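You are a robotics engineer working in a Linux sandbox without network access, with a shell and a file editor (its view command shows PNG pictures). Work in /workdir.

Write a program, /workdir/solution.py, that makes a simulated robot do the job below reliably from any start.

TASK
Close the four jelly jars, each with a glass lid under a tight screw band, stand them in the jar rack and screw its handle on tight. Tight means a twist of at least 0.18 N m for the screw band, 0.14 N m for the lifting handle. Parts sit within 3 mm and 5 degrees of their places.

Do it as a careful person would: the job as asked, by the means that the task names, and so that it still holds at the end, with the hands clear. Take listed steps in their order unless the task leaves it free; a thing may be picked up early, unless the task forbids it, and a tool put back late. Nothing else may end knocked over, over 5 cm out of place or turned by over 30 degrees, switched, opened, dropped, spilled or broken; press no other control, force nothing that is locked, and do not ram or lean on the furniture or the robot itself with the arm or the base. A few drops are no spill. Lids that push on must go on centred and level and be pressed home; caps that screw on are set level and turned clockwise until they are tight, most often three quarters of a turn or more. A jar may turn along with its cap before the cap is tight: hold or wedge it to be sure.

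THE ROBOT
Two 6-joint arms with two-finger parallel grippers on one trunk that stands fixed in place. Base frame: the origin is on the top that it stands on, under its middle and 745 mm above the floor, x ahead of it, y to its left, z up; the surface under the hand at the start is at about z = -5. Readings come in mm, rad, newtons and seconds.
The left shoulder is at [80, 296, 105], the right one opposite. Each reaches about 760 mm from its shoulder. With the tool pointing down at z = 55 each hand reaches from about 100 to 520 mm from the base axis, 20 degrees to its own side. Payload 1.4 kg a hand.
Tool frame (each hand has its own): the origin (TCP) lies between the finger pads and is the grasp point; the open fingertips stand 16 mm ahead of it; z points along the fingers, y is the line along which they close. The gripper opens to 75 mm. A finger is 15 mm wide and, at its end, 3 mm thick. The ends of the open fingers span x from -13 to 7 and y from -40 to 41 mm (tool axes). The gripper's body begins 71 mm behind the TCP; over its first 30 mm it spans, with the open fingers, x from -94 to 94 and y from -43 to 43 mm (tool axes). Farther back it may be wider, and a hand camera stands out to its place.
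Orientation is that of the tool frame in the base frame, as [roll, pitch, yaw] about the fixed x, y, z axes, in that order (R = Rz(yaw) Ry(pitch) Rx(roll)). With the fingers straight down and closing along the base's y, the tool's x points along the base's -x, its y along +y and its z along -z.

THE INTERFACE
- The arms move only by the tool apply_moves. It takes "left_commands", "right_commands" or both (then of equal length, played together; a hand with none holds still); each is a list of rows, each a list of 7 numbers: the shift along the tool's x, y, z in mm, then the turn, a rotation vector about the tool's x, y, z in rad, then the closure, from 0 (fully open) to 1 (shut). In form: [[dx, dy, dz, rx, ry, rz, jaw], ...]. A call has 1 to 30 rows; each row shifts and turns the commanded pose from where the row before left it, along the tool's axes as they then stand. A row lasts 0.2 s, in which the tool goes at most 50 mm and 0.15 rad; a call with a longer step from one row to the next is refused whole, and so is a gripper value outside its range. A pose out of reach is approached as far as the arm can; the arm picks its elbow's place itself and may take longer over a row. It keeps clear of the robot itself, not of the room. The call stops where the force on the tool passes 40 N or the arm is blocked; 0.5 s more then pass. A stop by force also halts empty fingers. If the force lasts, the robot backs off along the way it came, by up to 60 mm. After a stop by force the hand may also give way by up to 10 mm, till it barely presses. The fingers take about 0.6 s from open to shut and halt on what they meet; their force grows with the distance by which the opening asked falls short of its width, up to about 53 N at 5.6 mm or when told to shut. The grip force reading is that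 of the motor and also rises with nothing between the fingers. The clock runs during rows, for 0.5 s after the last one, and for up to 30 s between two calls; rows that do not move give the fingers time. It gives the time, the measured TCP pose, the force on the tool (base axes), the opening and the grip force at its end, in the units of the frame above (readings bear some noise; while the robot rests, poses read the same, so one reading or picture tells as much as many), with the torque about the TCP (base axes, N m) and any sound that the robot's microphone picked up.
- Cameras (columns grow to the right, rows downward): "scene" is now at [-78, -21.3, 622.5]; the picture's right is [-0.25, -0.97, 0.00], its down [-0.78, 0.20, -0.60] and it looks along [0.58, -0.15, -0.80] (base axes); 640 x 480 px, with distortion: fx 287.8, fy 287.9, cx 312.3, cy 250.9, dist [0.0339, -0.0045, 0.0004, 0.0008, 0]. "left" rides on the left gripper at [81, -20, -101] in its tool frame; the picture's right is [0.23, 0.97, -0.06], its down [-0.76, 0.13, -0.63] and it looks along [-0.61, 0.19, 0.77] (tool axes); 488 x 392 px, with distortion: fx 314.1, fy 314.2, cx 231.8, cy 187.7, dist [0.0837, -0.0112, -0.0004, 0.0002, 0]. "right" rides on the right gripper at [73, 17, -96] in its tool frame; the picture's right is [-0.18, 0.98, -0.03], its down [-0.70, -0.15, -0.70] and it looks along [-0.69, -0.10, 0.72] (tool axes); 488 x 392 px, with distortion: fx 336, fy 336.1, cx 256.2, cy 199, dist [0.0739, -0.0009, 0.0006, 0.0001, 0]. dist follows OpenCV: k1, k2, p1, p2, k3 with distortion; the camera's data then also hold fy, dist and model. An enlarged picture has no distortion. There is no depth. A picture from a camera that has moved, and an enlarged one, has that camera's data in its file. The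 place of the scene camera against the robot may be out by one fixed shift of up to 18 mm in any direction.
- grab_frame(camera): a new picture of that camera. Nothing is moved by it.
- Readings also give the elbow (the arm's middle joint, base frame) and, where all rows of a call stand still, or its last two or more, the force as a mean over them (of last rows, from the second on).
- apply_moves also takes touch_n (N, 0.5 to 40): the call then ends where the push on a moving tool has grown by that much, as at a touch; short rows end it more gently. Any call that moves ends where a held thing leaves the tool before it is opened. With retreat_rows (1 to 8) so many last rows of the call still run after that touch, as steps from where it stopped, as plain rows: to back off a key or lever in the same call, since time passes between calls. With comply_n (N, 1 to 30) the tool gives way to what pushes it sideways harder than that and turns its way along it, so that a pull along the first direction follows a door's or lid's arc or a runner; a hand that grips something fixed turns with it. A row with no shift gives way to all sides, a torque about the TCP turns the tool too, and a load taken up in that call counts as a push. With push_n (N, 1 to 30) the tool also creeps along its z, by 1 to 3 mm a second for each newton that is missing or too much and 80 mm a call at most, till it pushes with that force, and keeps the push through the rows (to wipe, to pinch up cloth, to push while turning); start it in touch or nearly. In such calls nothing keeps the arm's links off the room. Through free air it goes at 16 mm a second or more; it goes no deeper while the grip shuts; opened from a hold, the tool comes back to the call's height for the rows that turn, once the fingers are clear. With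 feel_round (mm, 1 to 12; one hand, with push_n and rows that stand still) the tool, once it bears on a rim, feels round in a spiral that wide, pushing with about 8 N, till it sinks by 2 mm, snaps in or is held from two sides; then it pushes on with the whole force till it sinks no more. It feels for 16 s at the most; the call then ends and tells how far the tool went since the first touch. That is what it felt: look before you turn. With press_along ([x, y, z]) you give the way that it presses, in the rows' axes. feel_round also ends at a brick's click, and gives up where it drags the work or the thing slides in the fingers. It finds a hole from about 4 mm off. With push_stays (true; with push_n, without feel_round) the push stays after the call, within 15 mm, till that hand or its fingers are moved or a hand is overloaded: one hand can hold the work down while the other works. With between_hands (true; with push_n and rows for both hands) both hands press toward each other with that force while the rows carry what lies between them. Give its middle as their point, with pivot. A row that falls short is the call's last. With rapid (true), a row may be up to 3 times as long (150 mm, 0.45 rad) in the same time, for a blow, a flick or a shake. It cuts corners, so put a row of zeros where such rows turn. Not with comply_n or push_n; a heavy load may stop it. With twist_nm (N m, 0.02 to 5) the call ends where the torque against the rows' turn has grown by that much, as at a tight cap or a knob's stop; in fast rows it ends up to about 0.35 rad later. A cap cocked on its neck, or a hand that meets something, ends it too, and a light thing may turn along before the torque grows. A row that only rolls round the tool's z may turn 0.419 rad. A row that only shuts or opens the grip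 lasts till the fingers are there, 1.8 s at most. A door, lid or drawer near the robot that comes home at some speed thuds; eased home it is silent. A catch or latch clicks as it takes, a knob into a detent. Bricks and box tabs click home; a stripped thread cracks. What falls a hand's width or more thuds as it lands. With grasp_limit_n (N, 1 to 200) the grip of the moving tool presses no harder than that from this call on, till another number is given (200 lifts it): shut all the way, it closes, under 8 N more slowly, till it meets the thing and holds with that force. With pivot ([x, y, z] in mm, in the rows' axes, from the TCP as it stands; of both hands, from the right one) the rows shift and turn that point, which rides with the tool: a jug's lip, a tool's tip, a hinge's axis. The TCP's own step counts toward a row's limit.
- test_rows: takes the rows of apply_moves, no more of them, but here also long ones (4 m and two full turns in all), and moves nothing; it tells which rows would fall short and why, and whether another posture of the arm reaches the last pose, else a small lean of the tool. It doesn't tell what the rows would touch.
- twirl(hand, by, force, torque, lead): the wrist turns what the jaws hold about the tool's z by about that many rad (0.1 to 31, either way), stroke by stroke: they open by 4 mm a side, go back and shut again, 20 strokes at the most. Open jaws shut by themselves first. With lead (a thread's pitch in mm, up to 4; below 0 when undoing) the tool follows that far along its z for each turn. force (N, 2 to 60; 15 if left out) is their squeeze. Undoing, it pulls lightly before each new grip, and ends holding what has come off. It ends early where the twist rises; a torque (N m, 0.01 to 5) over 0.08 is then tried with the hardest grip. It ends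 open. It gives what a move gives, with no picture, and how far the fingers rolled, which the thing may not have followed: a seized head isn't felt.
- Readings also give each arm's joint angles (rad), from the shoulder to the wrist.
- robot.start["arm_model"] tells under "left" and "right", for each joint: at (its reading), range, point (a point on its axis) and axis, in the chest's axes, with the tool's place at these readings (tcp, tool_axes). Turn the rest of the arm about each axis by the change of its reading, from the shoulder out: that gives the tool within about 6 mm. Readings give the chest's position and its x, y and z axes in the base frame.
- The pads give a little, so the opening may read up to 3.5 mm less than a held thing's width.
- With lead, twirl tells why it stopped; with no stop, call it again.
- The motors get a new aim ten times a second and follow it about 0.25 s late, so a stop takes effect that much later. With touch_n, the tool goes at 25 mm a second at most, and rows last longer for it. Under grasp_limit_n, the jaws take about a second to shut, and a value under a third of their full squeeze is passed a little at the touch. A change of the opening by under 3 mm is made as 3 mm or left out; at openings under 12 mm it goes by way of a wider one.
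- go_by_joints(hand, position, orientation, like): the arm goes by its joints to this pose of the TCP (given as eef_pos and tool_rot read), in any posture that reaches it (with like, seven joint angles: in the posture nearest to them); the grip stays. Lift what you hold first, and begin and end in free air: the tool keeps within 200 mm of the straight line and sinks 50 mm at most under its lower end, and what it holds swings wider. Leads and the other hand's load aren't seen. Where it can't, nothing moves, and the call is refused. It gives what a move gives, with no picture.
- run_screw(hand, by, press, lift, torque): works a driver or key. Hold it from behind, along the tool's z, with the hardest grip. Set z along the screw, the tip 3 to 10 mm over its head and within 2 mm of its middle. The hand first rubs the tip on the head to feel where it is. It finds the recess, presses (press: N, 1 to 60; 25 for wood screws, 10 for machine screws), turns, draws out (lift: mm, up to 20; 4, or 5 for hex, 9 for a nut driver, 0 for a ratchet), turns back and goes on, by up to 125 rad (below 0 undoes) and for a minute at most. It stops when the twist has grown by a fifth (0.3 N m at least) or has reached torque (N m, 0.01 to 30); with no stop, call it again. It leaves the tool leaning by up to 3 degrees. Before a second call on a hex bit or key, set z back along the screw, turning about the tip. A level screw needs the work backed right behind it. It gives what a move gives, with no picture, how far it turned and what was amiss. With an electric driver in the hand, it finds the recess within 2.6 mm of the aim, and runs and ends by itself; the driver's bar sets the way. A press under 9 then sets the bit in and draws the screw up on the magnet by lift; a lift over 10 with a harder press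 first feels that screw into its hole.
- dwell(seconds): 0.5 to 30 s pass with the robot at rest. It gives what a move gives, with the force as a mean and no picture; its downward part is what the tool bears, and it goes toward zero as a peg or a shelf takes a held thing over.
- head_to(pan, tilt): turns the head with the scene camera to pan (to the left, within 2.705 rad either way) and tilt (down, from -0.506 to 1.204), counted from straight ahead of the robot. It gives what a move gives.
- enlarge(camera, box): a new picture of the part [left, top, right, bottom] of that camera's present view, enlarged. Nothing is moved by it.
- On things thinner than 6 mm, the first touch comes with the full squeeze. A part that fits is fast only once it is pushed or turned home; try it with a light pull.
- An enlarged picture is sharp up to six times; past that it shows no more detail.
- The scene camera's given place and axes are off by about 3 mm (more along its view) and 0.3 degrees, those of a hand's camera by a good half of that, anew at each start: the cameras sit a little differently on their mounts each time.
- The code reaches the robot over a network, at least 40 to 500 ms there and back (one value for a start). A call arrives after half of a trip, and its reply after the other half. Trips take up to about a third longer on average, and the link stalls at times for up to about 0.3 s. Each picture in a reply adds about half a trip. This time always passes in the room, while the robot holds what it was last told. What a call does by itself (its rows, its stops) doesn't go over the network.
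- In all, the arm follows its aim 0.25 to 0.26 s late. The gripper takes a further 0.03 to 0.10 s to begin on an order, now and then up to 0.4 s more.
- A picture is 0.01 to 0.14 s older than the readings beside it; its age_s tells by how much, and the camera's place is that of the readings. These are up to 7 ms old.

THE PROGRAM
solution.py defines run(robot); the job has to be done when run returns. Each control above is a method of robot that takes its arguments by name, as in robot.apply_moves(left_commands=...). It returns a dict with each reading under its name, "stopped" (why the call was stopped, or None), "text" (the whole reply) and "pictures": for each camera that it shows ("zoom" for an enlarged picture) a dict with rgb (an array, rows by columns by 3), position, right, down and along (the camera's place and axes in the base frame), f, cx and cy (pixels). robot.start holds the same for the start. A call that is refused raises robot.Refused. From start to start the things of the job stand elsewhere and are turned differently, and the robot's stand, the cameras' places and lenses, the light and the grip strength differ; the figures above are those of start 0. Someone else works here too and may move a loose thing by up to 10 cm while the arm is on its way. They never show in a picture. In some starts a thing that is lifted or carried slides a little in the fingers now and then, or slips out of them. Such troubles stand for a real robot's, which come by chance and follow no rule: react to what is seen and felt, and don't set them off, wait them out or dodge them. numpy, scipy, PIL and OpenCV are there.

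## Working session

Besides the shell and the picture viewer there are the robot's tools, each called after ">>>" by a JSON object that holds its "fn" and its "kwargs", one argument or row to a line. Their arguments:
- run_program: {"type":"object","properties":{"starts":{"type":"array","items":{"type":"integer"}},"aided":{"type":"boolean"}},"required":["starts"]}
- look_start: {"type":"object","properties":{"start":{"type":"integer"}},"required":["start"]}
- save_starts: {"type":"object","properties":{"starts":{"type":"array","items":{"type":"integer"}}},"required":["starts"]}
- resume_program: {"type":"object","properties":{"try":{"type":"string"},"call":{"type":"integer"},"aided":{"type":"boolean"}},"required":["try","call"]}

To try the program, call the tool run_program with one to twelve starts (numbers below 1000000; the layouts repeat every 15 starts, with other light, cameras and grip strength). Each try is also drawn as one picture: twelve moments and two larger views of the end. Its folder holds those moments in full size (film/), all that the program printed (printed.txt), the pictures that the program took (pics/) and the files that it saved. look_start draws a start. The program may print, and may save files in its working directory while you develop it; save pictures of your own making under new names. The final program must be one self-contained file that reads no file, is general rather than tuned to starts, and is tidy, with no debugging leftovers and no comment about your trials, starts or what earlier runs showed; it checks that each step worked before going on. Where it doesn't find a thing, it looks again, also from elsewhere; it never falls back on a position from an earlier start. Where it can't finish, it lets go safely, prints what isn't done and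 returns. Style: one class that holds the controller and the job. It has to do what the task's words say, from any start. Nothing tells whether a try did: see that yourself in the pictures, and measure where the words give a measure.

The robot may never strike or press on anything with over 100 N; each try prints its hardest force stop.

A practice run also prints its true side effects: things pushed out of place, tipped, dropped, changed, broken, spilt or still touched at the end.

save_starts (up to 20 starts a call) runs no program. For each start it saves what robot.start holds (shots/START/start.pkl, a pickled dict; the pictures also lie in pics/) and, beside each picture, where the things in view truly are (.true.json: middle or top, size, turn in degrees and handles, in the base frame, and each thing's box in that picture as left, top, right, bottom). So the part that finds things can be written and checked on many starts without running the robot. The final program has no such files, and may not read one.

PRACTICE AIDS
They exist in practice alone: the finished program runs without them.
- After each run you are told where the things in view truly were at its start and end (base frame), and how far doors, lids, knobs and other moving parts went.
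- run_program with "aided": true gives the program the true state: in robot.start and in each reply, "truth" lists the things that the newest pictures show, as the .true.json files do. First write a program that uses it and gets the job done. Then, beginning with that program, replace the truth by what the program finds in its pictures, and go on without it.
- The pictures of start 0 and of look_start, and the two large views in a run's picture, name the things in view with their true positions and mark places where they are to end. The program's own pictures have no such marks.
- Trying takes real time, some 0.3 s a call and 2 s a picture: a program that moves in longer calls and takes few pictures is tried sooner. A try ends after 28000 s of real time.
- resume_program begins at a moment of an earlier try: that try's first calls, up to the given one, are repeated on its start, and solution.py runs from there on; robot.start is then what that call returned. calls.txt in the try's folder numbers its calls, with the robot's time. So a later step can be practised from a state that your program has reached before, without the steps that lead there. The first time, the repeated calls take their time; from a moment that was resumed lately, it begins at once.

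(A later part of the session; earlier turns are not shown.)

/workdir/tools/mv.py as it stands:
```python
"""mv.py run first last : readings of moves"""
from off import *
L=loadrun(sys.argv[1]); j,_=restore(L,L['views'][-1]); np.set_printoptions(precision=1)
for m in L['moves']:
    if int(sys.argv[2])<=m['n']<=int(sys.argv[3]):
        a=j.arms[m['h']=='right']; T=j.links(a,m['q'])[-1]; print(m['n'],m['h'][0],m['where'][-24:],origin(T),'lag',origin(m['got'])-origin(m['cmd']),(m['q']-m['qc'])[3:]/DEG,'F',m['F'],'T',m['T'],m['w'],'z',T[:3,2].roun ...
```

>>> {"fn": "run_program", "kwargs": {
  "starts": [16,22,36],
  "aided": true
}}

```text
start 16: the program ran to its end; ended at 506 s after 289 calls; force stops 1, the hardest at 45 N; side effects: jr handle is still touched; picture: runs/022_start16/film.png
truly, at the start (base frame, mm): jar rack middle [388.0, -103.0, 61.0], turned 19.0 degrees; quince jelly jar middle [324.0, 180.0, 37.0], turned -168.0 degrees; glass lid middle [170.0, -217.0, 3.0], turned -90.0 degrees; quince jelly jar middle [187.0, 104.0, 37.0], turned 146.0 degrees; glass lid middle [460.0, -361.0, 3.0], turned -108.0 degrees; quince jelly jar middle [435.0, 161.0, 37.0], turned 124.0 degrees; glass lid middle [241.0, -252.0, 3.0], turned -177.0 degrees; quince jelly jar middle [148.0, -39.0, 37.0], turned 58.0 degrees; glass lid middle [227.0, -607.0, 3.0], turned 91.0 degrees; screw band middle [173.0, -566.0, 6.0], turned 29.0 degrees; screw band middle [247.0, -349.0, 6.0], turned 153.0 degrees; screw band middle [304.0, -564.0, 6.0], turned -74.0 degrees; lifting handle middle [328.0, 82.0, 6.0], turned 129.0 degrees; water bath pot middle [472.0, 374.0, 87.0], turned -74.0 degrees; leaflet middle [661.0, -108.0, 128.0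], turned -91.0 degrees; copper preserving pan middle [609.0, -528.0, 49.0], turned -61.0 degrees
truly, at the end (base frame, mm): jar rack middle [482.0, -359.0, 61.0], turned -16.0 degrees; quince jelly jar middle [446.0, -299.0, 43.0], turned 67.0 degrees; glass lid middle [170.0, -217.0, 3.0], turned -90.0 degrees; quince jelly jar middle [515.0, -419.0, 43.0], turned 87.0 degrees; glass lid middle [436.0, -488.0, 3.0], turned -122.0 degrees; quince jelly jar middle [419.0, -395.0, 43.0], turned -1.0 degrees; glass lid middle [241.0, -252.0, 3.0], turned -177.0 degrees; quince jelly jar middle [543.0, -325.0, 43.0], turned -21.0 degrees; screw band middle [247.0, -349.0, 6.0], turned 153.0 degrees; screw band middle [402.0, -605.0, 6.0], turned 143.0 degrees; lifting handle middle [482.0, -359.0, 142.0], turned -8.0 degrees; copper preserving pan middle [620.0, -543.0, 49.0], turned -60.0 degrees; leaflet middle [674.0, -108.0, 128.0], turned -88.0 degrees; water bath pot middle [472.0, 374.0, 87.0], turned -74.0 degrees
[92] a handle or something near it isn't where it was
[107] a handle or something near it isn't where it was
[124] the right arm came too near the robot
[172] a jar or something near it isn't where it was
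[287] the right arm was held up: stopped in row 5 (right hand): it
[289] the right arm was held up: stopped in row 12 (right hand): t
ERR 'enough'
[5, 5, 5, 5, 0] 506.2 545

start 22: the program ran to its end; ended at 510 s after 245 calls; force stops 0; side effects: none; picture: runs/022_start22/film.png
truly, at the start (base frame, mm): jar rack middle [350.0, 220.0, 60.0], turned -85.0 degrees; quince jelly jar middle [335.0, 652.0, 36.0], turned -151.0 degrees; glass lid middle [342.0, -238.0, 2.0], turned -24.0 degrees; quince jelly jar middle [198.0, 418.0, 36.0], turned -9.0 degrees; glass lid middle [363.0, 68.0, 2.0], turned 120.0 degrees; quince jelly jar middle [552.0, 522.0, 36.0], turned -138.0 degrees; glass lid middle [428.0, -33.0, 2.0], turned -74.0 degrees; quince jelly jar middle [481.0, 450.0, 36.0], turned -107.0 degrees; glass lid middle [183.0, 159.0, 2.0], turned -33.0 degrees; screw band middle [147.0, 67.0, 5.0], turned 51.0 degrees; screw band middle [277.0, -103.0, 5.0], turned -7.0 degrees; screw band middle [460.0, 56.0, 5.0], turned -6.0 degrees; screw band middle [91.0, -74.0, 5.0], turned 57.0 degrees; lifting handle middle [284.0, 442.0, 5.0], turned -95.0 degrees; copper preserving pan middle [558.0, -220.0, 48.0], turned -111.0 degrees
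truly, at the end (base frame, mm): jar rack middle [350.0, 220.0, 60.0], turned -85.0 degrees; quince jelly jar middle [302.0, 167.0, 42.0], turned 178.0 degrees; glass lid middle [342.0, -238.0, 2.0], turned -24.0 degrees; quince jelly jar middle [404.0, 174.0, 42.0], turned -129.0 degrees; glass lid middle [363.0, 68.0, 2.0], turned 120.0 degrees; quince jelly jar middle [552.0, 522.0, 36.0], turned -138.0 degrees; glass lid middle [428.0, -33.0, 2.0], turned -74.0 degrees; quince jelly jar middle [396.0, 273.0, 42.0], turned -32.0 degrees; glass lid middle [183.0, 159.0, 2.0], turned -33.0 degrees; screw band middle [147.0, 67.0, 5.0], turned 51.0 degrees; screw band middle [277.0, -103.0, 5.0], turned -7.0 degrees; screw band middle [460.0, 56.0, 5.0], turned -6.0 degrees; screw band middle [91.0, -74.0, 5.0], turned 57.0 degrees; lifting handle middle [325.0, 502.0, 16.0], turned -151.0 degrees
[189] no hand gets at a jar
[201] no hand gets at a jar
[212] no hand gets at a jar
[223] no hand gets at a jar
[234] no hand gets at a jar
[245] no hand gets at a jar
ERR 'enough'
[5, 5, 5, 0, 0] 509.4 491

start 36: the program ran to its end; ended at 1756 s after 974 calls; force stops 0; side effects: none; picture: runs/022_start36/film.png
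truly, at the start (base frame, mm): jar rack middle [265.0, 339.0, 61.0], turned -82.0 degrees; quince jelly jar middle [264.0, 627.0, 37.0], turned -78.0 degrees; glass lid middle [361.0, 69.0, 3.0], turned 171.0 degrees; quince jelly jar middle [50.0, 578.0, 37.0], turned 41.0 degrees; glass lid middle [198.0, -73.0, 3.0], turned -158.0 degrees; quince jelly jar middle [129.0, 814.0, 37.0], turned 171.0 degrees; glass lid middle [296.0, 21.0, 3.0], turned -23.0 degrees; quince jelly jar middle [180.0, 722.0, 37.0], turned -103.0 degrees; glass lid middle [374.0, -64.0, 3.0], turned -37.0 degrees; screw band middle [118.0, 49.0, 6.0], turned -139.0 degrees; screw band middle [249.0, 131.0, 6.0], turned 44.0 degrees; screw band middle [340.0, 202.0, 6.0], turned -99.0 degrees; screw band middle [117.0, 141.0, 6.0], turned -62.0 degrees; lifting handle middle [248.0, 547.0, 6.0], turned -4.0 degrees; leaflet middle [598.0, 398.0, 128.0], turned -69.0 degrees; copper preserving pan middle [674.0, -55.0, 49.0], turned -62.0 degrees
truly, at the end (base frame, mm): jar rack middle [265.0, 339.0, 61.0], turned -82.0 degrees; quince jelly jar middle [207.0, 380.0, 43.0], turned 131.0 degrees; glass lid middle [305.0, 396.0, 85.0], turned 155.0 degrees; quince jelly jar middle [306.0, 395.0, 43.0], turned -77.0 degrees; glass lid middle [220.0, 284.0, 85.0], turned -99.0 degrees; quince jelly jar middle [222.0, 284.0, 43.0], turned 79.0 degrees; glass lid middle [321.0, 298.0, 85.0], turned -42.0 degrees; quince jelly jar middle [320.0, 297.0, 43.0], turned 134.0 degrees; glass lid middle [208.0, 381.0, 85.0], turned -93.0 degrees; screw band middle [222.0, 284.0, 85.0], turned 35.0 degrees; screw band middle [306.0, 395.0, 85.0], turned -121.0 degrees; screw band middle [207.0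, 380.0, 85.0], turned 30.0 degrees; screw band middle [320.0, 297.0, 85.0], turned 111.0 degrees; lifting handle middle [265.0, 339.0, 137.0], turned -163.0 degrees
[109] a jar or something near it isn't where it was
[566] a straight move is out of the left arm's reach
[5, 5, 5, 5, 4] 1755.7 2931
```

```bash
cd /workdir; awk '/cal right/{p=1} p' runs/022_start16/log.txt | grep -v '^  ' | grep -v 'fit identify\|grasp\|STEP\|fit set_down' | cut -c1-190
```

```text
[67 130] cal right [ 0.2  0.2  0.1 -3.8  0.2  2.5] [-13.  -10.7   2.8] [-0.3 -0.6  0. ] [ 1.5  2.  -3.2] [2.2 0.9 2.7 1.1 1.3 1.2 1.4]
[71 136]  gaze (array([ 390.3, -111.9,    4. ]), array([-0.1,  0.2, 19.1]))
[71 136] plan work/stand_up/relocate ('left', 'handle', array([312.,  59.,  16.]), array([ 229., -124.,   14.]), 'tilt', 114, 'cost', 23.6) 0.4s
[73 143]  fit locate [338.2  81.8   9.6] d [-2.1 -1.1 -3.3] [ 0.  -0.  -0.1] 0.85 handle[328, 82, 6]y129t99
[86 167]  press {} [ 227.5 -122.    24. ] -> [ 225.7 -122.5   11.7] F[ 4.  -2.8  6.6] T[0.22, -0.03, -0.06] w59.3 None
[88 169] plan work/stand_up/relocate ('right', 'handle', array([ 226., -122.,   12.]), array([ 350., -440.,    3.]), 'tilt', 63, 'cost', 9.6) 1.9s
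[91 180]  fit locate [ 199.2 -138.7    9. ] d [ 2.  -0.9  0.3] [-0.2 -0.3  0.2] 0.92 handle[209, -124, 6]y-60t99
[92 180] stock False
[92 180] SETBACK a handle or something near it isn't where it was ['next_step', 'stand_up', 'relocate', 'pick', 'take_hold', 'locate']
[98 188]  gaze (array([ 390.4, -111.9,    4. ]), array([-0.1,  0.2, 19.1]))
[104 193] plan work/stand_up/relocate ('right', 'handle', array([ 228., -122.,   12.]), array([ 350., -440.,    3.]), 'tilt', 63, 'cost', 12.8) 1.8s
[106 200]  fit locate [ 199.5 -138.5    8.9] d [ 0.3  0.  -0.1] [-0.1 -0.2 -0.1] 0.90 handle[209, -124, 6]y-60t99
[107 200] stock False
[107 200] SETBACK a handle or something near it isn't where it was ['next_step', 'stand_up', 'relocate', 'pick', 'take_hold', 'locate']
[113 208]  gaze (array([ 390.3, -112. ,    4. ]), array([-0.1,  0.2, 19.1]))
[119 213] plan work/stand_up/relocate ('right', 'handle', array([ 228., -122.,   12.]), array([ 350., -440.,    3.]), 'tilt', 63, 'cost', 15.6) 1.9s
[121 219]  fit locate [ 199.2 -138.5    9. ] d [-0.2  0.2  0. ] [-0.  0. -0.] 0.87 handle[209, -124, 6]y-60t99
[124 222] !! ["right hand out of reach, approached as far as the arm can: row 2 (row 2: the arm would meet the robot's body; short by 10.0 mm and 0.0 rad)"]
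[124 222] SETBACK the right arm came too near the robot ['next_step', 'stand_up', 'relocate', 'pick', 'take_hold', 'settle', 'straight', 'follow', 'play', 'send', 'send']
[130 229]  gaze (array([ 390.3, -111.9,    4. ]), array([-0.1,  0.2, 19.1]))
[136 234] plan work/stand_up/relocate ('right', 'handle', array([ 228., -122.,   12.]), array([ 383., -440.,   14.]), 'tilt', 84, 'cost', 25.1) 2.0s
[138 241]  fit locate [ 199.6 -138.5    9.3] d [ 0.3 -0.3  0.3] [-0.   0.2 -0.2] 0.89 handle[209, -124, 6]y-60t99
[150 260]  press {} [ 383.1 -439.6   24.2] -> [ 382.8 -439.6   14.1] F[-1.1 -0.1  6.5] T[-0.1, -0.03, -0.01] w59.3 None
[152 263] plan work/stand_up/relocate ('right', 'handle', array([ 383., -440.,   14.]), array([ 350., -440.,    3.]), 'tilt', 63, 'cost', 13.5) 0.8s
[154 266]  fit locate [ 350.1 -440.4   10.9] d [ 0.3 -0.7  0.1] [-0.2  0.3  0. ] 0.89 handle[360, -431, 6]y-90t99
[166 288]  press {} [ 349.6 -439.1   10.5] -> [ 349.2 -444.4    1.8] F[-1.4  1.7  6.5] T[0.1, 0.06, 0.0] w59.3 None
[168 290] plan work/rack_jar ('right', 'jar', array([186.,  93.,   8.]), array([421., -49.,   4.]), 'tilt', 15, 'cost', 6.0) 1.5s
[170 298]  fit locate [185.4  88.6  48.7] d [ 0.1 -4.  -0.5] [-0.2 -0.3 -0. ] 0.06 
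[172 298] stock True jar[223.3  53.9  41.5]
[172 298] SETBACK a jar or something near it isn't where it was ['next_step', 'rack_jar', 'pick', 'take_hold', 'locate']
[178 306]  gaze (array([ 390.3, -112. ,    4.1]), array([-0.1,  0.2, 19.1]))
[184 312] plan work/rack_jar ('right', 'jar', array([149., -48.,   7.]), array([421., -49.,   4.]), 'tilt', 15, 'cost', 6.0) 1.6s
[186 318]  fit locate [148.4 -48.7  41.1] d [-0.  -0.9 -6.6] [ 0.8  0.  -0. ] 0.70 jar[148, -39, 37]y58t0
[194 329]  sight [1.  0.9 0.6] stud [0.9 0.6 0.6] [ 0.1 -0.  -0.2]
[195 329]  fit rack_jar [342.9 -24.6 148.2] d [-2.1 -0.2  4.9] [-0.5  3.2  0.2] 0.69 jar[338, -16, 141]y13t1
[201 342]  press {} [422.3 -48.7  35.5] -> [421.7 -48.    3.9] F[1.9 2.4 3.8] T[-0.06, 0.14, 0.0] w54.5 None
[203 345] plan work/rack_jar ('right', 'jar', array([225.,  55.,   0.]), array([ 453., -143.,    4.]), 'tilt', 15, 'cost', 7.6) 0.8s
[205 350]  fit locate [222.7  54.2  42.6] d [-0.8  0.2  1.2] [ 0.4 -0.7  0. ] 0.68 jar[223, 63, 37]y145t0
[215 364]  sight [0.6 0.3 0.5] stud [0.3 0.3 0.5] [ 0.  -0.1  0. ]
[216 364]  fit rack_jar [ 377.1 -221.4  109.4] d [-1.9  0.4  5.2] [-0.5  2.8  0.1] 0.65 jar[373, -213, 102]y116t3
[221 376]  press {} [ 455.7 -141.9   37.3] -> [ 454.3 -142.7    2. ] F[1.8 1.3 6.5] T[0.08, 0.06, 0.0] w54.9 None
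[223 379] plan work/rack_jar ('left', 'jar', array([321., 167.,   7.]), array([327., -81.,   4.]), 'tilt', 10, 'cost', 5.8) 0.6s
[226 388]  fit locate [324.2 173.2  42.5] d [ 4.1  6.4 -5.2] [0.2 0.9 0. ] 0.79 jar[324, 180, 37]y-168t0
[236 403]  sight [-2.7  0.4 -0.4] stud [-2.4  0.2 -0.4] [ 0.1  0.1 -0.2]
[237 403]  fit rack_jar [324.  -61.2 131.6] d [ 0.  -0.4  1.5] [-0.  -0.2 -0.1] 0.63 jar[323, -53, 121]y102t1
[243 416]  press {} [325.3 -81.6  34.6] -> [327.2 -80.6   4.6] F[-1.2 -1.6  7.9] T[-0.15, 0.26, -0.06] w55.5 None
[245 419] plan work/rack_jar ('left', 'jar', array([432., 150.,   3.]), array([ 360., -175.,    4.]), 'tilt', 35, 'cost', 15.6) 0.3s
[248 427]  fit locate [438.  157.7  38.6] d [ 6.4  7.8 -5.9] [-0.  -0.7  0. ] 0.56 jar[435, 161, 37]y124t0
[257 443]  sight FAILED
[258 443]  fit rack_jar [ 321.3 -168.9  110.8] d [1.4 3.4 2.2] [-0.7  1.9  0.5] 0.55 jar[316, -162, 101]y34t1
[264 456]  press {} [ 360.3 -174.8   34.5] -> [ 362.2 -175.7    3.3] F[-1.9  2.   6.8] T[0.07, 0.29, -0.08] w54.9 None
[266 458] plan work/mount_handle ('right', 'handle', array([ 349., -444.,    2.]), array([ 390., -112.,  125.]), 'tilt', 25, 'cost', 6.1) 0.1s
[269 467]  fit locate [ 347.7 -443.6   22.4] d [ 0.8  1.4 -0.4] [ 0.6  0.2 -0.5] 0.81 handle[348, -435, 17]y0t0
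[279 482]  sight [0.4 0.9 0.4] stud [0.2 0.7 0.4] [ 0.1 -0.1 -0. ]
[280 482]  fit mount_handle [ 307.2 -132.   189.2] d [-1.1  0.8  2.4] [ 0.9 -1.   0.1] 0.78 handle[310, -121, 166]y34t1
[286 492]  press {} [ 391.7 -110.5  140.2] -> [ 390.7 -110.7  128.9] F[-1.1 -1.   3.2] T[-0.02, 0.02, -0.03] w16.7 None
[287 502] !! ['stopped in row 5 (right hand): it sank and bears again, or is held from two sides; the commanded pose is now the measured one']
[287 502] SETBACK the right arm was held up: stopped in row 5 (right hand): it sank and bears again, or is held from two sides; the commanded pose is now the measured one ['next_step', 'moun
[289 506] !! ['stopped in row 12 (right hand): the force on the tool passed its limit at 45 N (the readings are from after the stop); the commanded pose is now the measured one']
[289 506] SETBACK the right arm was held up: stopped in row 12 (right hand): the force on the tool passed its limit at 45 N (the readings are from after the stop); the commanded pose is now 
[289 506] Traceback (most recent call last):
RuntimeError: the right arm was held up: stopped in row 12 (right hand): the force on the tool passed its limit at 45 N (the readings are from after the stop); the commanded pose is now the 

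During handling of the above exception, another exception occurred:

Traceback (most recent call last):
KeyError: 'enough'
```

View /workdir/runs/022_start16/film.png

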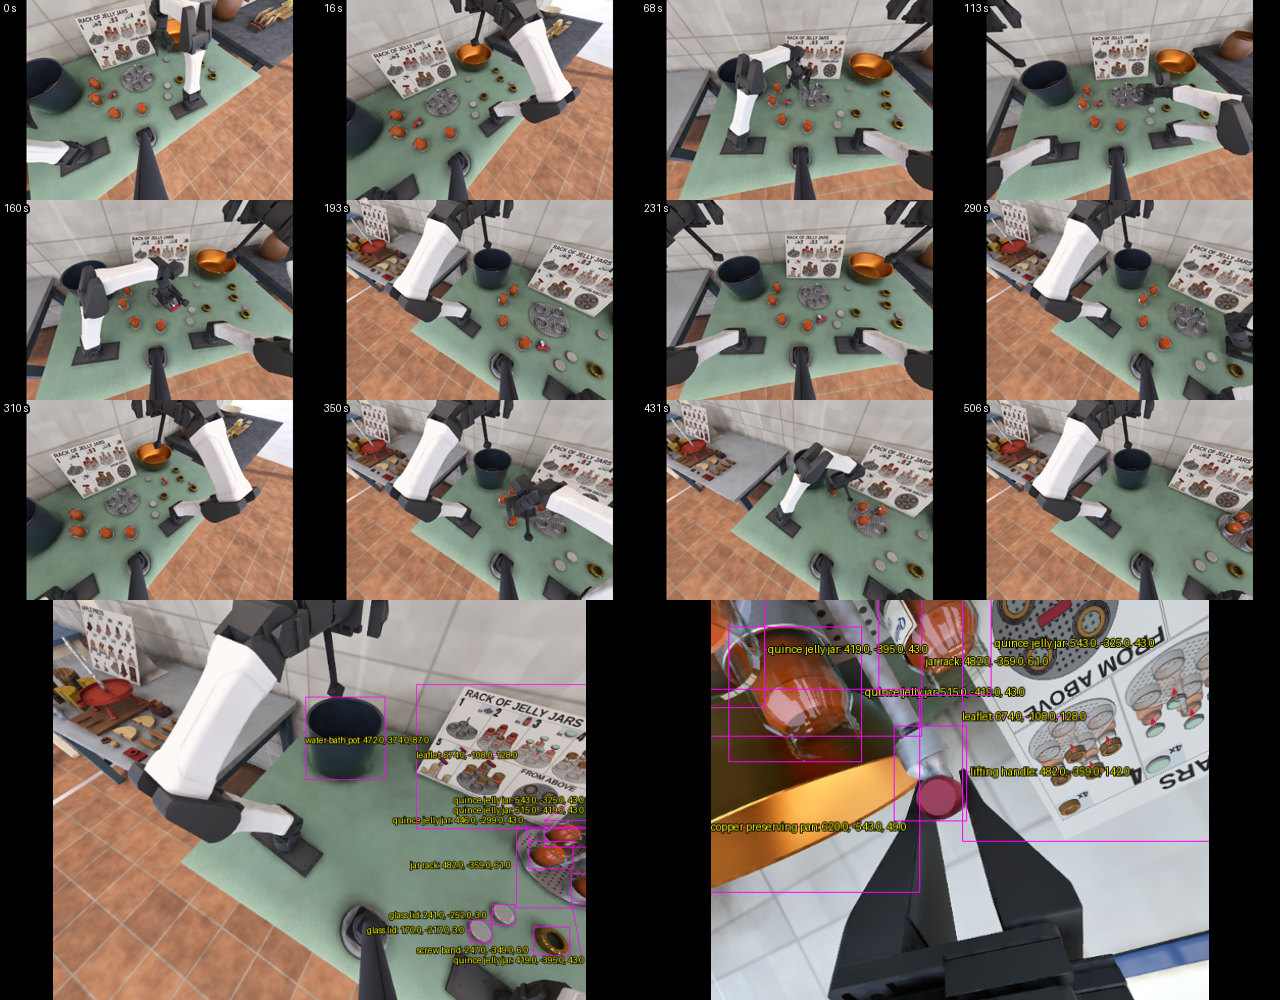

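```bash
cd /workdir; awk '/cal right/{p=1} p' runs/022_start36/log.txt | grep -v '^  ' | grep -v 'fit identify\|grasp\|STEP\|fit set_down\|fit locate\|torque grew' | sed 's/array//g; s/  */ /g; s/work\///' | cut -c1-150
```

```text
[68 124] cal right [ 0.2 0.6 0.3 2.4 -0.4 0.3] [ 0. -5.7 1.9] [-1.1 -1.1 0. ] [-0.3 0.9 -0.4] [1.7 1.8 1.9 4.2 2.1 1.6 2.1]
[72 131] gaze (([252.6, 337. , 4. ]), ([0.4, 0.2, 8.3]))
[83 144] stock True jar[ 35.7 574. 44.1]
[91 164] stock True jar[111.9 811.9 46.2]
[94 167] stock True jar[166.5 721.9 45.4]
[94 167] plan close_jar/cover ('left', 'lid', ([186., -71., 1.]), ([ 36., 574., 76.]), 'tilt', 0, 'cost', 0.0) 1.6s
[109 208] stock False jar[166.5 721.9 45.4]LOST
[109 208] SETBACK a jar or something near it isn't where it was ['next_step', 'next_step', 'close_jar', 'cover', 'locate']
[115 224] press {} [172.7 -18.9 7.9] -> [172.5 -19.1 1.3] F[-0.5 1.1 3.9] T[-0.02, -0.09, -0.04] w41.2 None
[122 233] gaze (([252.6, 337.1, 4. ]), ([0.4, 0.2, 8.3]))
[149 283] stock True jar[237.5 762.2 45.9]
[149 283] plan close_jar/cover ('left', 'lid', ([347., 69., 3.]), ([ 35., 576., 76.]), 'tilt', 0, 'cost', 0.0) 1.4s
[165 321] fit cover [-25.9 576.2 122.7] d [-1.4 0.4 0.2] [ 0.4 -0.6 0. ] 0.99 lid[-12, 580, 107]y-83t1
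[171 331] press {} [ 34.3 572.3 91.8] -> [ 34.3 571.8 80.5] F[-0.5 3.4 5.7] T[0.02, 0.06, -0.01] w41.5 None
[178 338] plan close_jar/cover ('left', 'band', ([235., 130., 5.]), ([ 36., 575., 79.]), 'tilt', 0, 'cost', 0.0) 1.5s
[192 361] fit cover [ 95.1 597.6 129. ] d [-0.5 0.1 0.7] [-0.2 -1.1 -0.1] 0.98 band[108, 601, 115]y179t1
[198 372] press {} [ 37.8 576.1 98.8] -> [ 37.1 574.7 82.1] F[-0.4 0.6 6.4] T[0.08, 0.15, -0.03] w50.8 None
[216 400] stroke 235 235 False [ 36.9 577.9 89.4] F[-0.5 -2.6 1.2] T[-0.06, -0.16, 0.06] w50.0 Tax 0.06
[223 420] fit screw_band [193.8 195.6 165.4] d [1.7 0.1 1.6] [-0.2 -0.2 0.1] 0.88 lid[205, 199, 157]y153t17 jar[215, 190, 117]y-81t17 band[205, 200, 1
[231 445] stroke 252 251 False [192.2 196.1 163.4] F[ 0.9 -1.8 -1.3] T[0.12, 0.17, 0.05] w50.0 Tax 0.06
[236 460] stroke 251 70 True [192.7 193.7 164.7] F[0.3 0.3 0.2] T[-0.11, -0.06, -0.04] w50.2 Tax -0.03
[244 477] press {} [234.3 125.5 9.4] -> [235.4 124.9 -0.4] F[ 2.7 -2.1 10.5] T[-0.06, 0.02, 0.04] w50.2 None
[248 481] plan close_jar/cover ('left', 'lid', ([360., -62., 1.]), ([250., 622., 76.]), 'tilt', 10, 'cost', 0.3) 1.1s
[262 507] fit cover [192.9 643.6 117.1] d [-1.8 0.3 0.6] [ 0. -1.1 -0. ] 0.99 lid[207, 647, 101]y69t1
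[268 517] press {} [247.6 624. 91.1] -> [248.5 624.3 75.9] F[-2.4 -2.1 1.3] T[0.02, -0.02, 0.01] w41.2 None
[275 523] plan close_jar/cover ('left', 'band', ([326., 200., 4.]), ([251., 625., 79.]), 'tilt', 10, 'cost', 0.4) 1.1s
[290 547] fit cover [307.8 603.9 127.8] d [0.4 0.1 0.8] [-0.1 -1.4 -0. ] 1.00 band[324, 609, 115]y7t1
[296 558] press {} [249.7 622.8 97.7] -> [249.8 621.7 79. ] F[0.3 0.9 6. ] T[0.22, 0.04, 0.01] w50.2 None
[314 585] stroke 230 230 False [251.1 623.9 89.6] F[3.8 2.9 5.7] T[-0.24, 0.05, 0.04] w51.0 Tax 0.04
[320 601] fit screw_band [305.3 251.7 158.1] d [2.4 0.1 0.8] [-0.4 -0.1 0.1] 0.87 jar[324, 239, 110]y-165t20 lid[317, 253, 149]y-17t20 band[317, 253, 
[328 626] stroke 238 237 False [303.3 250.6 157.9] F[ 2.8 -0.7 0.8] T[-0.01, 0.19, -0.01] w50.8 Tax 0.06
[332 643] stroke 238 117 True [304. 250.8 157.9] F[-0.7 -0.6 -0.1] T[-0.21, 0.05, 0.02] w51.0 Tax 0.07
[340 660] press {} [351.3 155.9 7. ] -> [351.5 156.4 0. ] F[ 3.4 -2.5 7.6] T[0.04, 0.01, 0.0] w51.0 None
[344 664] plan close_jar/relocate ('left', 'jar', ([238., 763., 5.]), ([140., 610., 0.]), 'tilt', 20, 'cost', 9.7) 0.5s
[358 692] press {} [140.4 609.2 6.8] -> [141. 609.4 -2.9] F[-0.4 -1.4 5.9] T[-0.22, 0.11, 0.0] w55.2 None
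[362 696] plan close_jar/cover ('left', 'lid', ([283., 22., 1.]), ([141., 609., 76.]), 'tilt', 5, 'cost', 0.1) 0.8s
[377 723] fit cover [181.1 610.8 141.9] d [-1. 0.4 1.3] [-0. -0.5 0. ] 0.99 lid[196, 614, 125]y82t1 jar[154, 609, 37]y-104t0
[383 733] press {} [141. 605.2 91.9] -> [140.9 605.5 74.7] F[-0.2 0.6 3.5] T[0.06, 0.04, -0.02] w41.2 None
[390 739] plan close_jar/cover ('left', 'band', ([105., 140., 4.]), ([141., 607., 79.]), 'tilt', 5, 'cost', 0.1) 0.8s
[404 764] fit cover [198.4 607.3 130.2] d [-0.5 0.1 0.9] [-0.1 -1. 0.1] 1.00 lid[154, 607, 79]y82t0 jar[154, 609, 37]y-104t0 band[212, 612, 117]y58t1
[410 774] press {} [141.5 605.7 96.9] -> [140.5 604.3 81.1] F[1.3 1.8 7.6] T[0.11, 0.12, -0.05] w50.8 None
[426 799] stroke 233 232 False [141.3 608.1 89.1] F[0.7 0.6 4.3] T[-0.1, -0.16, 0.03] w50.0 Tax 0.03
[432 814] fit screw_band [280.8 211.6 182.8] d [-0.2 0. 1.4] [ 0. -0.2 0. ] 0.89 lid[294, 215, 175]y-13t11 jar[296, 208, 133]y163t11 band[292, 216, 17
[439 838] stroke 238 238 False [280.6 212.2 182.3] F[-2.6 3.4 -5.9] T[-0.25, -0.2, 0.03] w50.0 Tax 0.01
[443 853] stroke 238 91 True [281. 212.2 181.8] F[1.1 0.9 0.9] T[-0.25, -0.06, -0.08] w50.2 Tax -0.07
[451 872] press {} [138.5 608.7 3.7] -> [137.4 607.3 -0.6] F[0.6 0.6 5.8] T[0.18, 0.02, -0.03] w50.2 None
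[455 876] plan close_jar/relocate ('left', 'jar', ([112., 812., 5.]), ([260., 10., 0.]), 'tilt', 25, 'cost', 16.4) 0.5s
[470 909] press {} [256.3 16.8 0.8] -> [255.9 16.5 -0.2] F[-0.5 0.2 3. ] T[-0.04, 0.05, 0.0] w55.2 None
[474 914] plan close_jar/cover ('left', 'lid', ([172., -19., 1.]), ([256., 16., 76.]), 'tilt', 5, 'cost', 1.9) 0.5s
[488 935] fit cover [296.3 75.8 120.4] d [-1. 0.2 0.1] [-0.3 -0.3 0. ] 0.99 lid[307, 77, 103]y-67t1
[494 945] press {} [254.5 22.3 92.4] -> [253.8 23.2 82.6] F[ 0.8 -2. 7.2] T[0.05, -0.04, -0.02] w41.5 None
[495 962] press {'feel_round': 4} [253.8 23.2 82.6] -> [252.3 15.7 78.1] F[-1.8 6.3 6.2] T[-0.09, -0.03, 0.05] w41.5 None
[502 968] plan close_jar/cover ('right', 'band', ([107., 49., -0.]), ([252., 19., 79.]), 'tilt', 5, 'cost', 0.1) 0.6s
[515 987] fit cover [192.2 60.1 127.9] d [0.7 0.8 0.7] [ 0.4 -0.4 -0.1] 0.96 band[205, 65, 117]y-154t1
[521 998] press {} [251.3 19.1 97. ] -> [251.8 19.9 77.3] F[-1. -1.5 3.9] T[-0.1, -0.08, 0.0] w50.8 None
[540 1028] stroke 231 231 False [256. 18.4 91.8] F[ 1.9 -0.4 -0.2] T[-0.08, -0.08, 0.04] w51.0 Tax 0.04
[546 1041] fit screw_band [273. 27.2 131.5] d [-3. 0. 0.5] [-0.1 0.3 -0. ] 0.84 lid[283, 29, 119]y-135t25 jar[282, 10, 81]y1t25 band[282, 29, 123]y-13
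[552 1062] stroke 233 231 False [272.4 26.8 130.8] F[ 4.7 -2. -1.5] T[0.27, 0.15, 0.02] w51.0 Tax 0.08
[557 1082] stroke 233 164 True [273. 31.6 130. ] F[-2. 2.5 1.2] T[-0.06, -0.15, -0.12] w50.2 Tax -0.17
[565 1098] press {} [173.5 3.4 8.1] -> [167.3 12.5 3.9] F[ 0.2 -2.6 7. ] T[-0.03, -0.2, -0.08] w50.2 None
[566 1100] SETBACK a straight move is out of the left arm's reach ['next_step', 'next_step', 'close_jar', 'screw_band', 'put_aside', 'set_down', 'let_
[572 1108] gaze (([252.5, 337. , 4. ]), ([0.4, 0.2, 8.3]))
[580 1115] plan stand_up/relocate ('left', 'handle', ([237., 564., 18.]), ([289., 566., 14.]), 'tilt', 84, 'cost', 9.4) 0.8s
[594 1138] press {} [288.3 567.3 23.1] -> [288.3 566.3 12.4] F[1.1 1. 6.9] T[-0.09, -0.03, 0.02] w59.2 None
[598 1143] plan stand_up/relocate ('left', 'handle', ([288., 566., 12.]), ([230., 580., 3.]), 'tilt', 59, 'cost', 13.0) 1.2s
[612 1168] press {} [230.6 581. 13.3] -> [228.9 585.5 -0.5] F[ 0.5 -1.1 5.1] T[-0.06, 0.01, 0.0] w59.2 None
[616 1173] plan rack_jar ('left', 'jar', ([235., 125., -0.]), ([294., 393., 4.]), 'tilt', 0, 'cost', 0.0) 1.5s
[628 1197] sight [ 0.1 0.7 -0.5] stud [-0. 0.4 -0.5] [ 0.1 -0. -0.1]
[629 1197] fit rack_jar [215.9 413.7 130.4] d [-1.1 0.1 0.4] [ 0.2 -0.2 0. ] 0.84 lid[228, 417, 126]y155t0 jar[229, 416, 84]y-77t0 band[229, 416, 126]
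[635 1210] press {} [293.3 393.7 33.2] -> [293. 393.6 4.5] F[-0.3 -0.3 2.5] T[-0.1, -0.09, 0.02] w50.8 None
[639 1214] plan rack_jar ('left', 'jar', ([137., 607., -1.]), ([309., 295., 4.]), 'tilt', 0, 'cost', 0.0) 1.2s
[651 1238] sight [ 0.6 -0.7 0.4] stud [ 0.7 -0.5 0.4] [-0.1 0. 0.1]
[652 1238] fit rack_jar [269.5 253.3 133.8] d [-0.2 0.1 0.3] [-0.2 0. 0. ] 0.86 lid[283, 256, 128]y-42t0 jar[282, 255, 86]y134t0 band[282, 255, 128]y1
[658 1251] press {} [309. 295.5 34.6] -> [307.6 295.5 4.6] F[-0.7 -1.3 2.8] T[0.09, 0.0, -0.02] w50.8 None
[662 1255] plan rack_jar ('left', 'jar', ([351., 156., 0.]), ([196., 379., 4.]), 'tilt', 5, 'cost', 0.3) 0.8s
[671 1270] sight FAILED
[672 1270] fit rack_jar [254.1 457.7 150.8] d [-1.1 0. 1.3] [ 0.1 -0.1 0. ] 0.89 jar[268, 459, 104]y131t1 lid[269, 460, 146]y-93t1 band[268, 460, 147]
[678 1283] press {} [196.3 378.5 34.3] -> [195.8 378.5 5. ] F[ 0.3 -0.2 -0.7] T[0.0, 0.04, 0.0] w51.0 None
[682 1287] plan rack_jar ('left', 'jar', ([167., 13., 4.]), ([211., 281., 4.]), 'tilt', 0, 'cost', 1.6) 0.5s
[694 1305] sight [ 0.1 -0.3 -0.2] stud [ 0.1 -0.4 -0.2] [ 0. -0. -0.]
[695 1305] fit rack_jar [190.5 300. 131. ] d [-0.7 0.1 0.9] [-0.3 -0.3 0. ] 0.89 lid[202, 301, 127]y-99t0 jar[203, 301, 84]y79t0 band[203, 301, 127]y3
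[701 1317] press {} [212.3 280.6 34.9] -> [211.2 282.9 4.1] F[ 1.5 -1.1 9.5] T[-0.15, -0.02, 0.03] w50.8 None
[705 1322] plan mount_handle ('left', 'handle', ([229., 585., -0.]), ([253., 337., 125.]), 'tilt', 20, 'cost', 1.3) 0.1s
[717 1343] sight FAILED
[718 1343] fit mount_handle [188.2 296.2 191.8] d [-0.1 -0.5 0.6] [ 1.4 -0. 0.5] 0.85 lid[220, 285, 85]y-99t0 jar[222, 284, 43]y79t0 band[222, 284, 85
[722 1351] press {} [253. 337.3 138. ] -> [254.5 337.7 129.9] F[-0.3 -0.9 11.4] T[-0.03, 0.09, 0.0] w16.5 None
[723 1368] press {'feel_round': 4} [254.5 337.7 129.9] -> [253.5 341.3 126.7] F[ 0. -0.8 6.6] T[0.04, 0.04, -0.01] w16.8 None
[737 1386] stroke 50 50 False [248.7 340.6 166.7] F[ 0.1 -1.9 0.4] T[0.1, 0.0, 0.06] w16.5 Tax 0.06
[750 1406] stroke 90 89 False [249.3 338.8 165.3] F[-1.4 1.3 1.3] T[-0.52, 0.19, 0.01] w59.0 Tax 0.01
[764 1429] stroke 90 90 False [249.7 339.6 165.8] F[-2.2 -0.8 0.3] T[0.16, -0.08, 0.08] w16.8 Tax 0.08
[778 1451] stroke 90 88 False [248.2 339.4 164.8] F[0.5 2.7 0.5] T[-0.6, 0.42, 0.08] w59.0 Tax 0.08
[792 1474] stroke 90 90 False [249.1 339. 165.5] F[-2.7 -1. -0.2] T[-0.03, -0.02, 0.0] w16.8 Tax -0.00
[806 1496] stroke 90 90 False [249.8 339.4 164.4] F[ 0.8 -1.5 -0.3] T[0.06, 0.18, 0.08] w59.0 Tax 0.08
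[820 1518] stroke 90 90 False [249.2 339.5 164.1] F[ 0.4 -0.9 -0.4] T[-0.08, -0.1, 0.09] w16.8 Tax 0.09
[832 1538] stroke 90 90 False [249.9 338.6 163.4] F[-2.3 0.6 -0.3] T[-0.21, -0.11, 0.06] w59.0 Tax 0.06
[846 1561] stroke 90 89 False [249.2 339.2 164.3] F[ 0.4 -0.5 0.4] T[0.02, 0.08, 0.05] w16.8 Tax 0.05
[860 1584] stroke 90 89 False [249.7 338.2 163.1] F[-0.5 1.3 0.3] T[-0.45, 0.37, 0.04] w59.2 Tax 0.04
[873 1606] stroke 90 90 False [249.5 338.9 161.7] F[-1. -0.1 3. ] T[-0.07, 0.08, 0.11] w16.8 Tax 0.11
[887 1629] stroke 90 89 False [249.4 338.6 162. ] F[ 0.4 0.5 -0.4] T[-0.36, 0.31, 0.01] w59.2 Tax 0.01
[902 1654] stroke 110 110 False [249.4 340.1 163.1] F[-1.9 1.2 0.5] T[-0.02, -0.16, 0.08] w16.5 Tax 0.08
[916 1675] stroke 90 89 False [249.6 340. 162. ] F[2.8 2.1 0.7] T[-0.28, 0.38, -0.03] w59.0 Tax -0.03
[930 1698] stroke 90 90 False [249.5 340.2 161.7] F[-1. -0.1 0.7] T[0.0, -0.11, 0.03] w16.5 Tax 0.03
[944 1720] stroke 90 89 False [248.9 339.9 161.1] F[0.7 3.8 1.2] T[-0.61, 0.46, 0.05] w59.0 Tax 0.05
[958 1740] stroke 90 26 True [248.2 335.3 162. ] F[-1.8 0.5 -0.4] T[-0.06, -0.14, -0.12] w16.5 Tax -0.12
[968 1750] gaze (([252.6, 336.8, 4. ]), ([0.4, 0.2, 8.2]))
```

```bash
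cd /workdir/tools
grep -E '^\[(46[0-9]|48[0-9]|49[0-9]|56[0-6]) ' ../runs/022_start36/log.txt | grep fit | cut -c1-170; python mv.py 022_start36 466 470 | cut -c1-170;  python mv.py 022_start36 489 496 | cut -c1-170; python mv.py 022_start36 557 566 | cut -c1-170; grep -E '^\[(18[0-9]) ' ../runs/022_start22/log.txt | cut -c1-170; grep 'cal \|sight' ../runs/022_start22/log.txt
```

```text
[468 904]  fit set_down [256.4  16.8  57.6] d [0.9 1.4 0.6] [ 0.3 -0.4 -0.1] 0.61 jar[264, 20, 47]y66t3
[486 935]  fit locate [254.4  22.4  44. ] d [-5.4 -3.   3.2] [ 0.7 -0.7  0. ] 0.68 jar[264, 23, 37]y65t0
[488 935]  fit cover [296.3  75.8 120.4] d [-1.   0.2  0.1] [-0.3 -0.3  0. ] 0.99 lid[307, 77, 103]y-67t1
[499 966]  fit locate [251.9  19.1  47.5] d [ 4.1 -1.3 -1. ] [-0.6  1.  -0. ] 0.91 lid[263, 22, 79]y-67t0 jar[263, 23, 37]y65t0
[563 1093]  fit set_down [173.1   3.3  92. ] d [-4.  -0.8 11.8] [-0.7 -7.7 -0.1] 0.77 lid[187, 4, 82]y-143t1 jar[187, 2, 40]y34t1 band[187, 3, 82]y-10t1
466 l relocate/set_down/travel [296.6 129.2 170.6] lag [-3.5  2.4 -5.5] [ 0.2  0.1 -0.4] F [-1.0, 2.4, -4.0] T [-0.03, 0.0, -0.05] 55.2 z [0.38, -0.1, -0.92]
467 l relocate/set_down/travel [256.4  15.4  58.5] lag [-2.9  5.  -7.7] [-0.5  0.2 -0.1] F [-0.2, -1.1, -0.3] T [0.02, 0.05, 0.01] 55.2 z [0.36, -0.19, -0.91]
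469 l locate/set_down/straight [255.6  14.7  50. ] lag [-3.4  5.8 -7. ] [-0.1  0.3 -0.2] F [-1.4, 2.0, -3.7] T [0.03, 0.0, 0.02] 55.2 z [0.35, -0.18, -0.92]
470 l ate/set_down/press/press [255.1  14.5  49. ] lag [-3.9  5.6 -8. ] [-0.6  0.3 -0.1] F [-0.5, 0.2, 3.0] T [-0.04, 0.05, 0.0] 55.2 z [0.35, -0.18, -0.92]
489 l se_jar/cover/seat/travel [252.1  25.6 111.3] lag [-0.6  1.6 -0.2] [-0.2  0.1 -0.1] F [-2.8, 3.9, -2.6] T [0.0, 0.03, -0.05] 41.5 z [0.06, -0.06, -1.0]
490 l ver/seat/settle/straight [252.2  25.4 111.5] lag [-0.5  1.4 -0. ] [-0.2 -0.  -0.2] F [-1.2, 1.5, -1.1] T [-0.05, 0.02, -0.02] 41.5 z [0.05, -0.06, -1.0]
491 l ver/seat/settle/straight [252.9  23.6 111.6] lag [ 0.2 -0.4  0.1] [-0.3  0.  -0.1] F [-1.1, 1.8, -1.0] T [-0.04, 0.01, 0.0] 41.5 z [0.06, -0.06, -1.0]
492 l ver/seat/settle/straight [252.8  23.9 110.9] lag [ 0.1 -0.1 -0.6] [-0.1  0.2  0.2] F [-0.9, 0.1, -0.4] T [-0.07, 0.04, -0.02] 41.5 z [0.06, -0.06, -1.0]
493 l ver/seat/settle/straight [253.1  23.3 111.9] lag [ 0.4 -0.7  0.4] [0.2 0.2 0.3] F [-1.8, 2.1, -1.1] T [-0.03, 0.03, -0.04] 41.5 z [0.06, -0.06, -1.0]
494 l r/cover/seat/press/press [252.4  24.3 102.1] lag [-0.5  0.3 -9.4] [-2.2  0.2  0.4] F [0.8, -2.0, 7.2] T [0.05, -0.04, -0.02] 41.5 z [0.06, -0.06, -1.0]
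495 l r/cover/seat/press/press [251.1  16.2  97.6] lag [-1.3 -8.  -4.3] [1.9 0.7 0.7] F [-1.8, 6.3, 6.2] T [-0.09, -0.03, 0.05] 41.5 z [0.05, -0.03, -1.0]
496 l cover/let_go/set_fingers [250.9  18.2  98. ] lag [-0.2  2.   0.4] [ 0.4  0.4 -0.2] F [-1.3, 1.7, -0.4] T [0.08, -0.02, -0.03] 74.5 z [0.05, -0.02, -1.0]
557 l nd/roll_to/stroke/stroke [273.   31.6 130. ] lag [-0.9 12.2 -0.1] [ 7.1  2.5 66.1] F [-2.0, 2.5, 1.2] T [-0.06, -0.15, -0.12] 50.2 z [0.02, -0.39, -0.92]
558 l r/screw_band/set_fingers [273.   31.5 130. ] lag [ 0.  -0.1  0. ] [-0.1 -0.1 -0.1] F [-0.3, 0.9, -0.2] T [0.01, -0.14, -0.03] 50.2 z [0.02, -0.39, -0.92]
559 r r/screw_band/set_fingers [271.3  -3.5  70. ] lag [-1.  -3.1 -6.3] [ 1.8  0.4 -1.2] F [-0.1, -1.3, -0.3] T [0.01, 0.01, 0.03] 75.0 z [0.12, 0.91, -0.4]
560 r _jar/screw_band/straight [264.6 -62.6  96.8] lag [ 1.1 -0.1  0.9] [-0.2  0.1  0.3] F [1.2, 1.2, 0.7] T [0.02, -0.04, 0.0] 75.0 z [0.13, 0.91, -0.4]
561 r r/screw_band/park/travel [ 344.5 -296.1  493.3] lag [-0.7  1.9 -0.3] [-0.4  0.4 -0.3] F [0.5, 0.7, -1.3] T [-0.04, -0.03, 0.0] 75.0 z [1.0, 0.01, 0.07]
562 l ut_aside/set_down/travel [172.3   7.1 103.9] lag [ 2.3 -2.9  0.8] [-0.8 -0.4 -0.3] F [1.1, 0.9, -0.2] T [-0.01, 0.02, -0.03] 50.2 z [0.0, -0.02, -1.0]
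564 l _aside/set_down/straight [172.    8.2 105.2] lag [ 2.3 -4.3 -0.2] [-1.2 -0.1  0.4] F [-0.4, 2.7, 0.1] T [0.03, -0.04, 0.01] 50.2 z [-0.07, 0.09, -0.99]
565 l ide/set_down/press/press [167.4  15.  101.1] lag [-2.3  2.6 -4.1] [-1.1 -0.3  0.4] F [0.2, -2.6, 7.0] T [-0.03, -0.2, -0.08] 50.2 z [-0.08, 0.11, -0.99]
566 l _down/let_go/set_fingers [167.2  15.2 101.4] lag [-0.2  0.2  0.3] [ 0.4 -0.  -0. ] F [-1.6, 2.6, -0.7] T [-0.01, 0.0, -0.01] 75.0 z [-0.09, 0.11, -0.99]
[181 418]  sight FAILED
[182 418]  fit rack_jar [281.7 158.7  83. ] d [1.5 2.1 6.7] [-0.7  3.5 -0.1] 0.40 jar[283, 172, 74]y178t1
[187 433]  press {} [299.4 156.4  34.5] -> [301.1 156.    4.2] F[ 1.6 -1.4  3.8] T[0.17, 0.06, 0.01] w55.2 None
[189 436] STEP
[189 436] plan work/rack_jar None 0.0s
[189 436] plan work/rack_jar/bring/relocate None 0.1s
[189 436] SETBACK no hand gets at a jar ['next_step', 'rack_jar', 'bring', 'relocate']
[50 101] cal left [ 0.7 -0.4 -0.6  5.8  3.3 -0.9] [ 15.6 -16.6  -7.6] [ 0.3 -0.2  0. ] [ 0.1  0.3 -0.4] [1.3 2.4 2.8 0.9 1.3 0.9 3.2]
[72 170] cal right [-0.2  0.6  0.2 -3.5 -0.2  0. ] [-20.7 -11.4   4.4] [-0.6 -1.   0. ] [ 0.3  0.1 -0.3] [1.6 1.9 1.3 2.3 0.9 1.1 1.9]
[141 332]  sight [-0.2  1.1  1. ] stud [0.2 0.7 1. ] [0.2 0.2 0. ]
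[160 372]  sight [-1.1  0.2  0.4] stud [-0.7  0.4  0.4] [-0.1  0.2 -0. ]
[181 418]  sight FAILED
```

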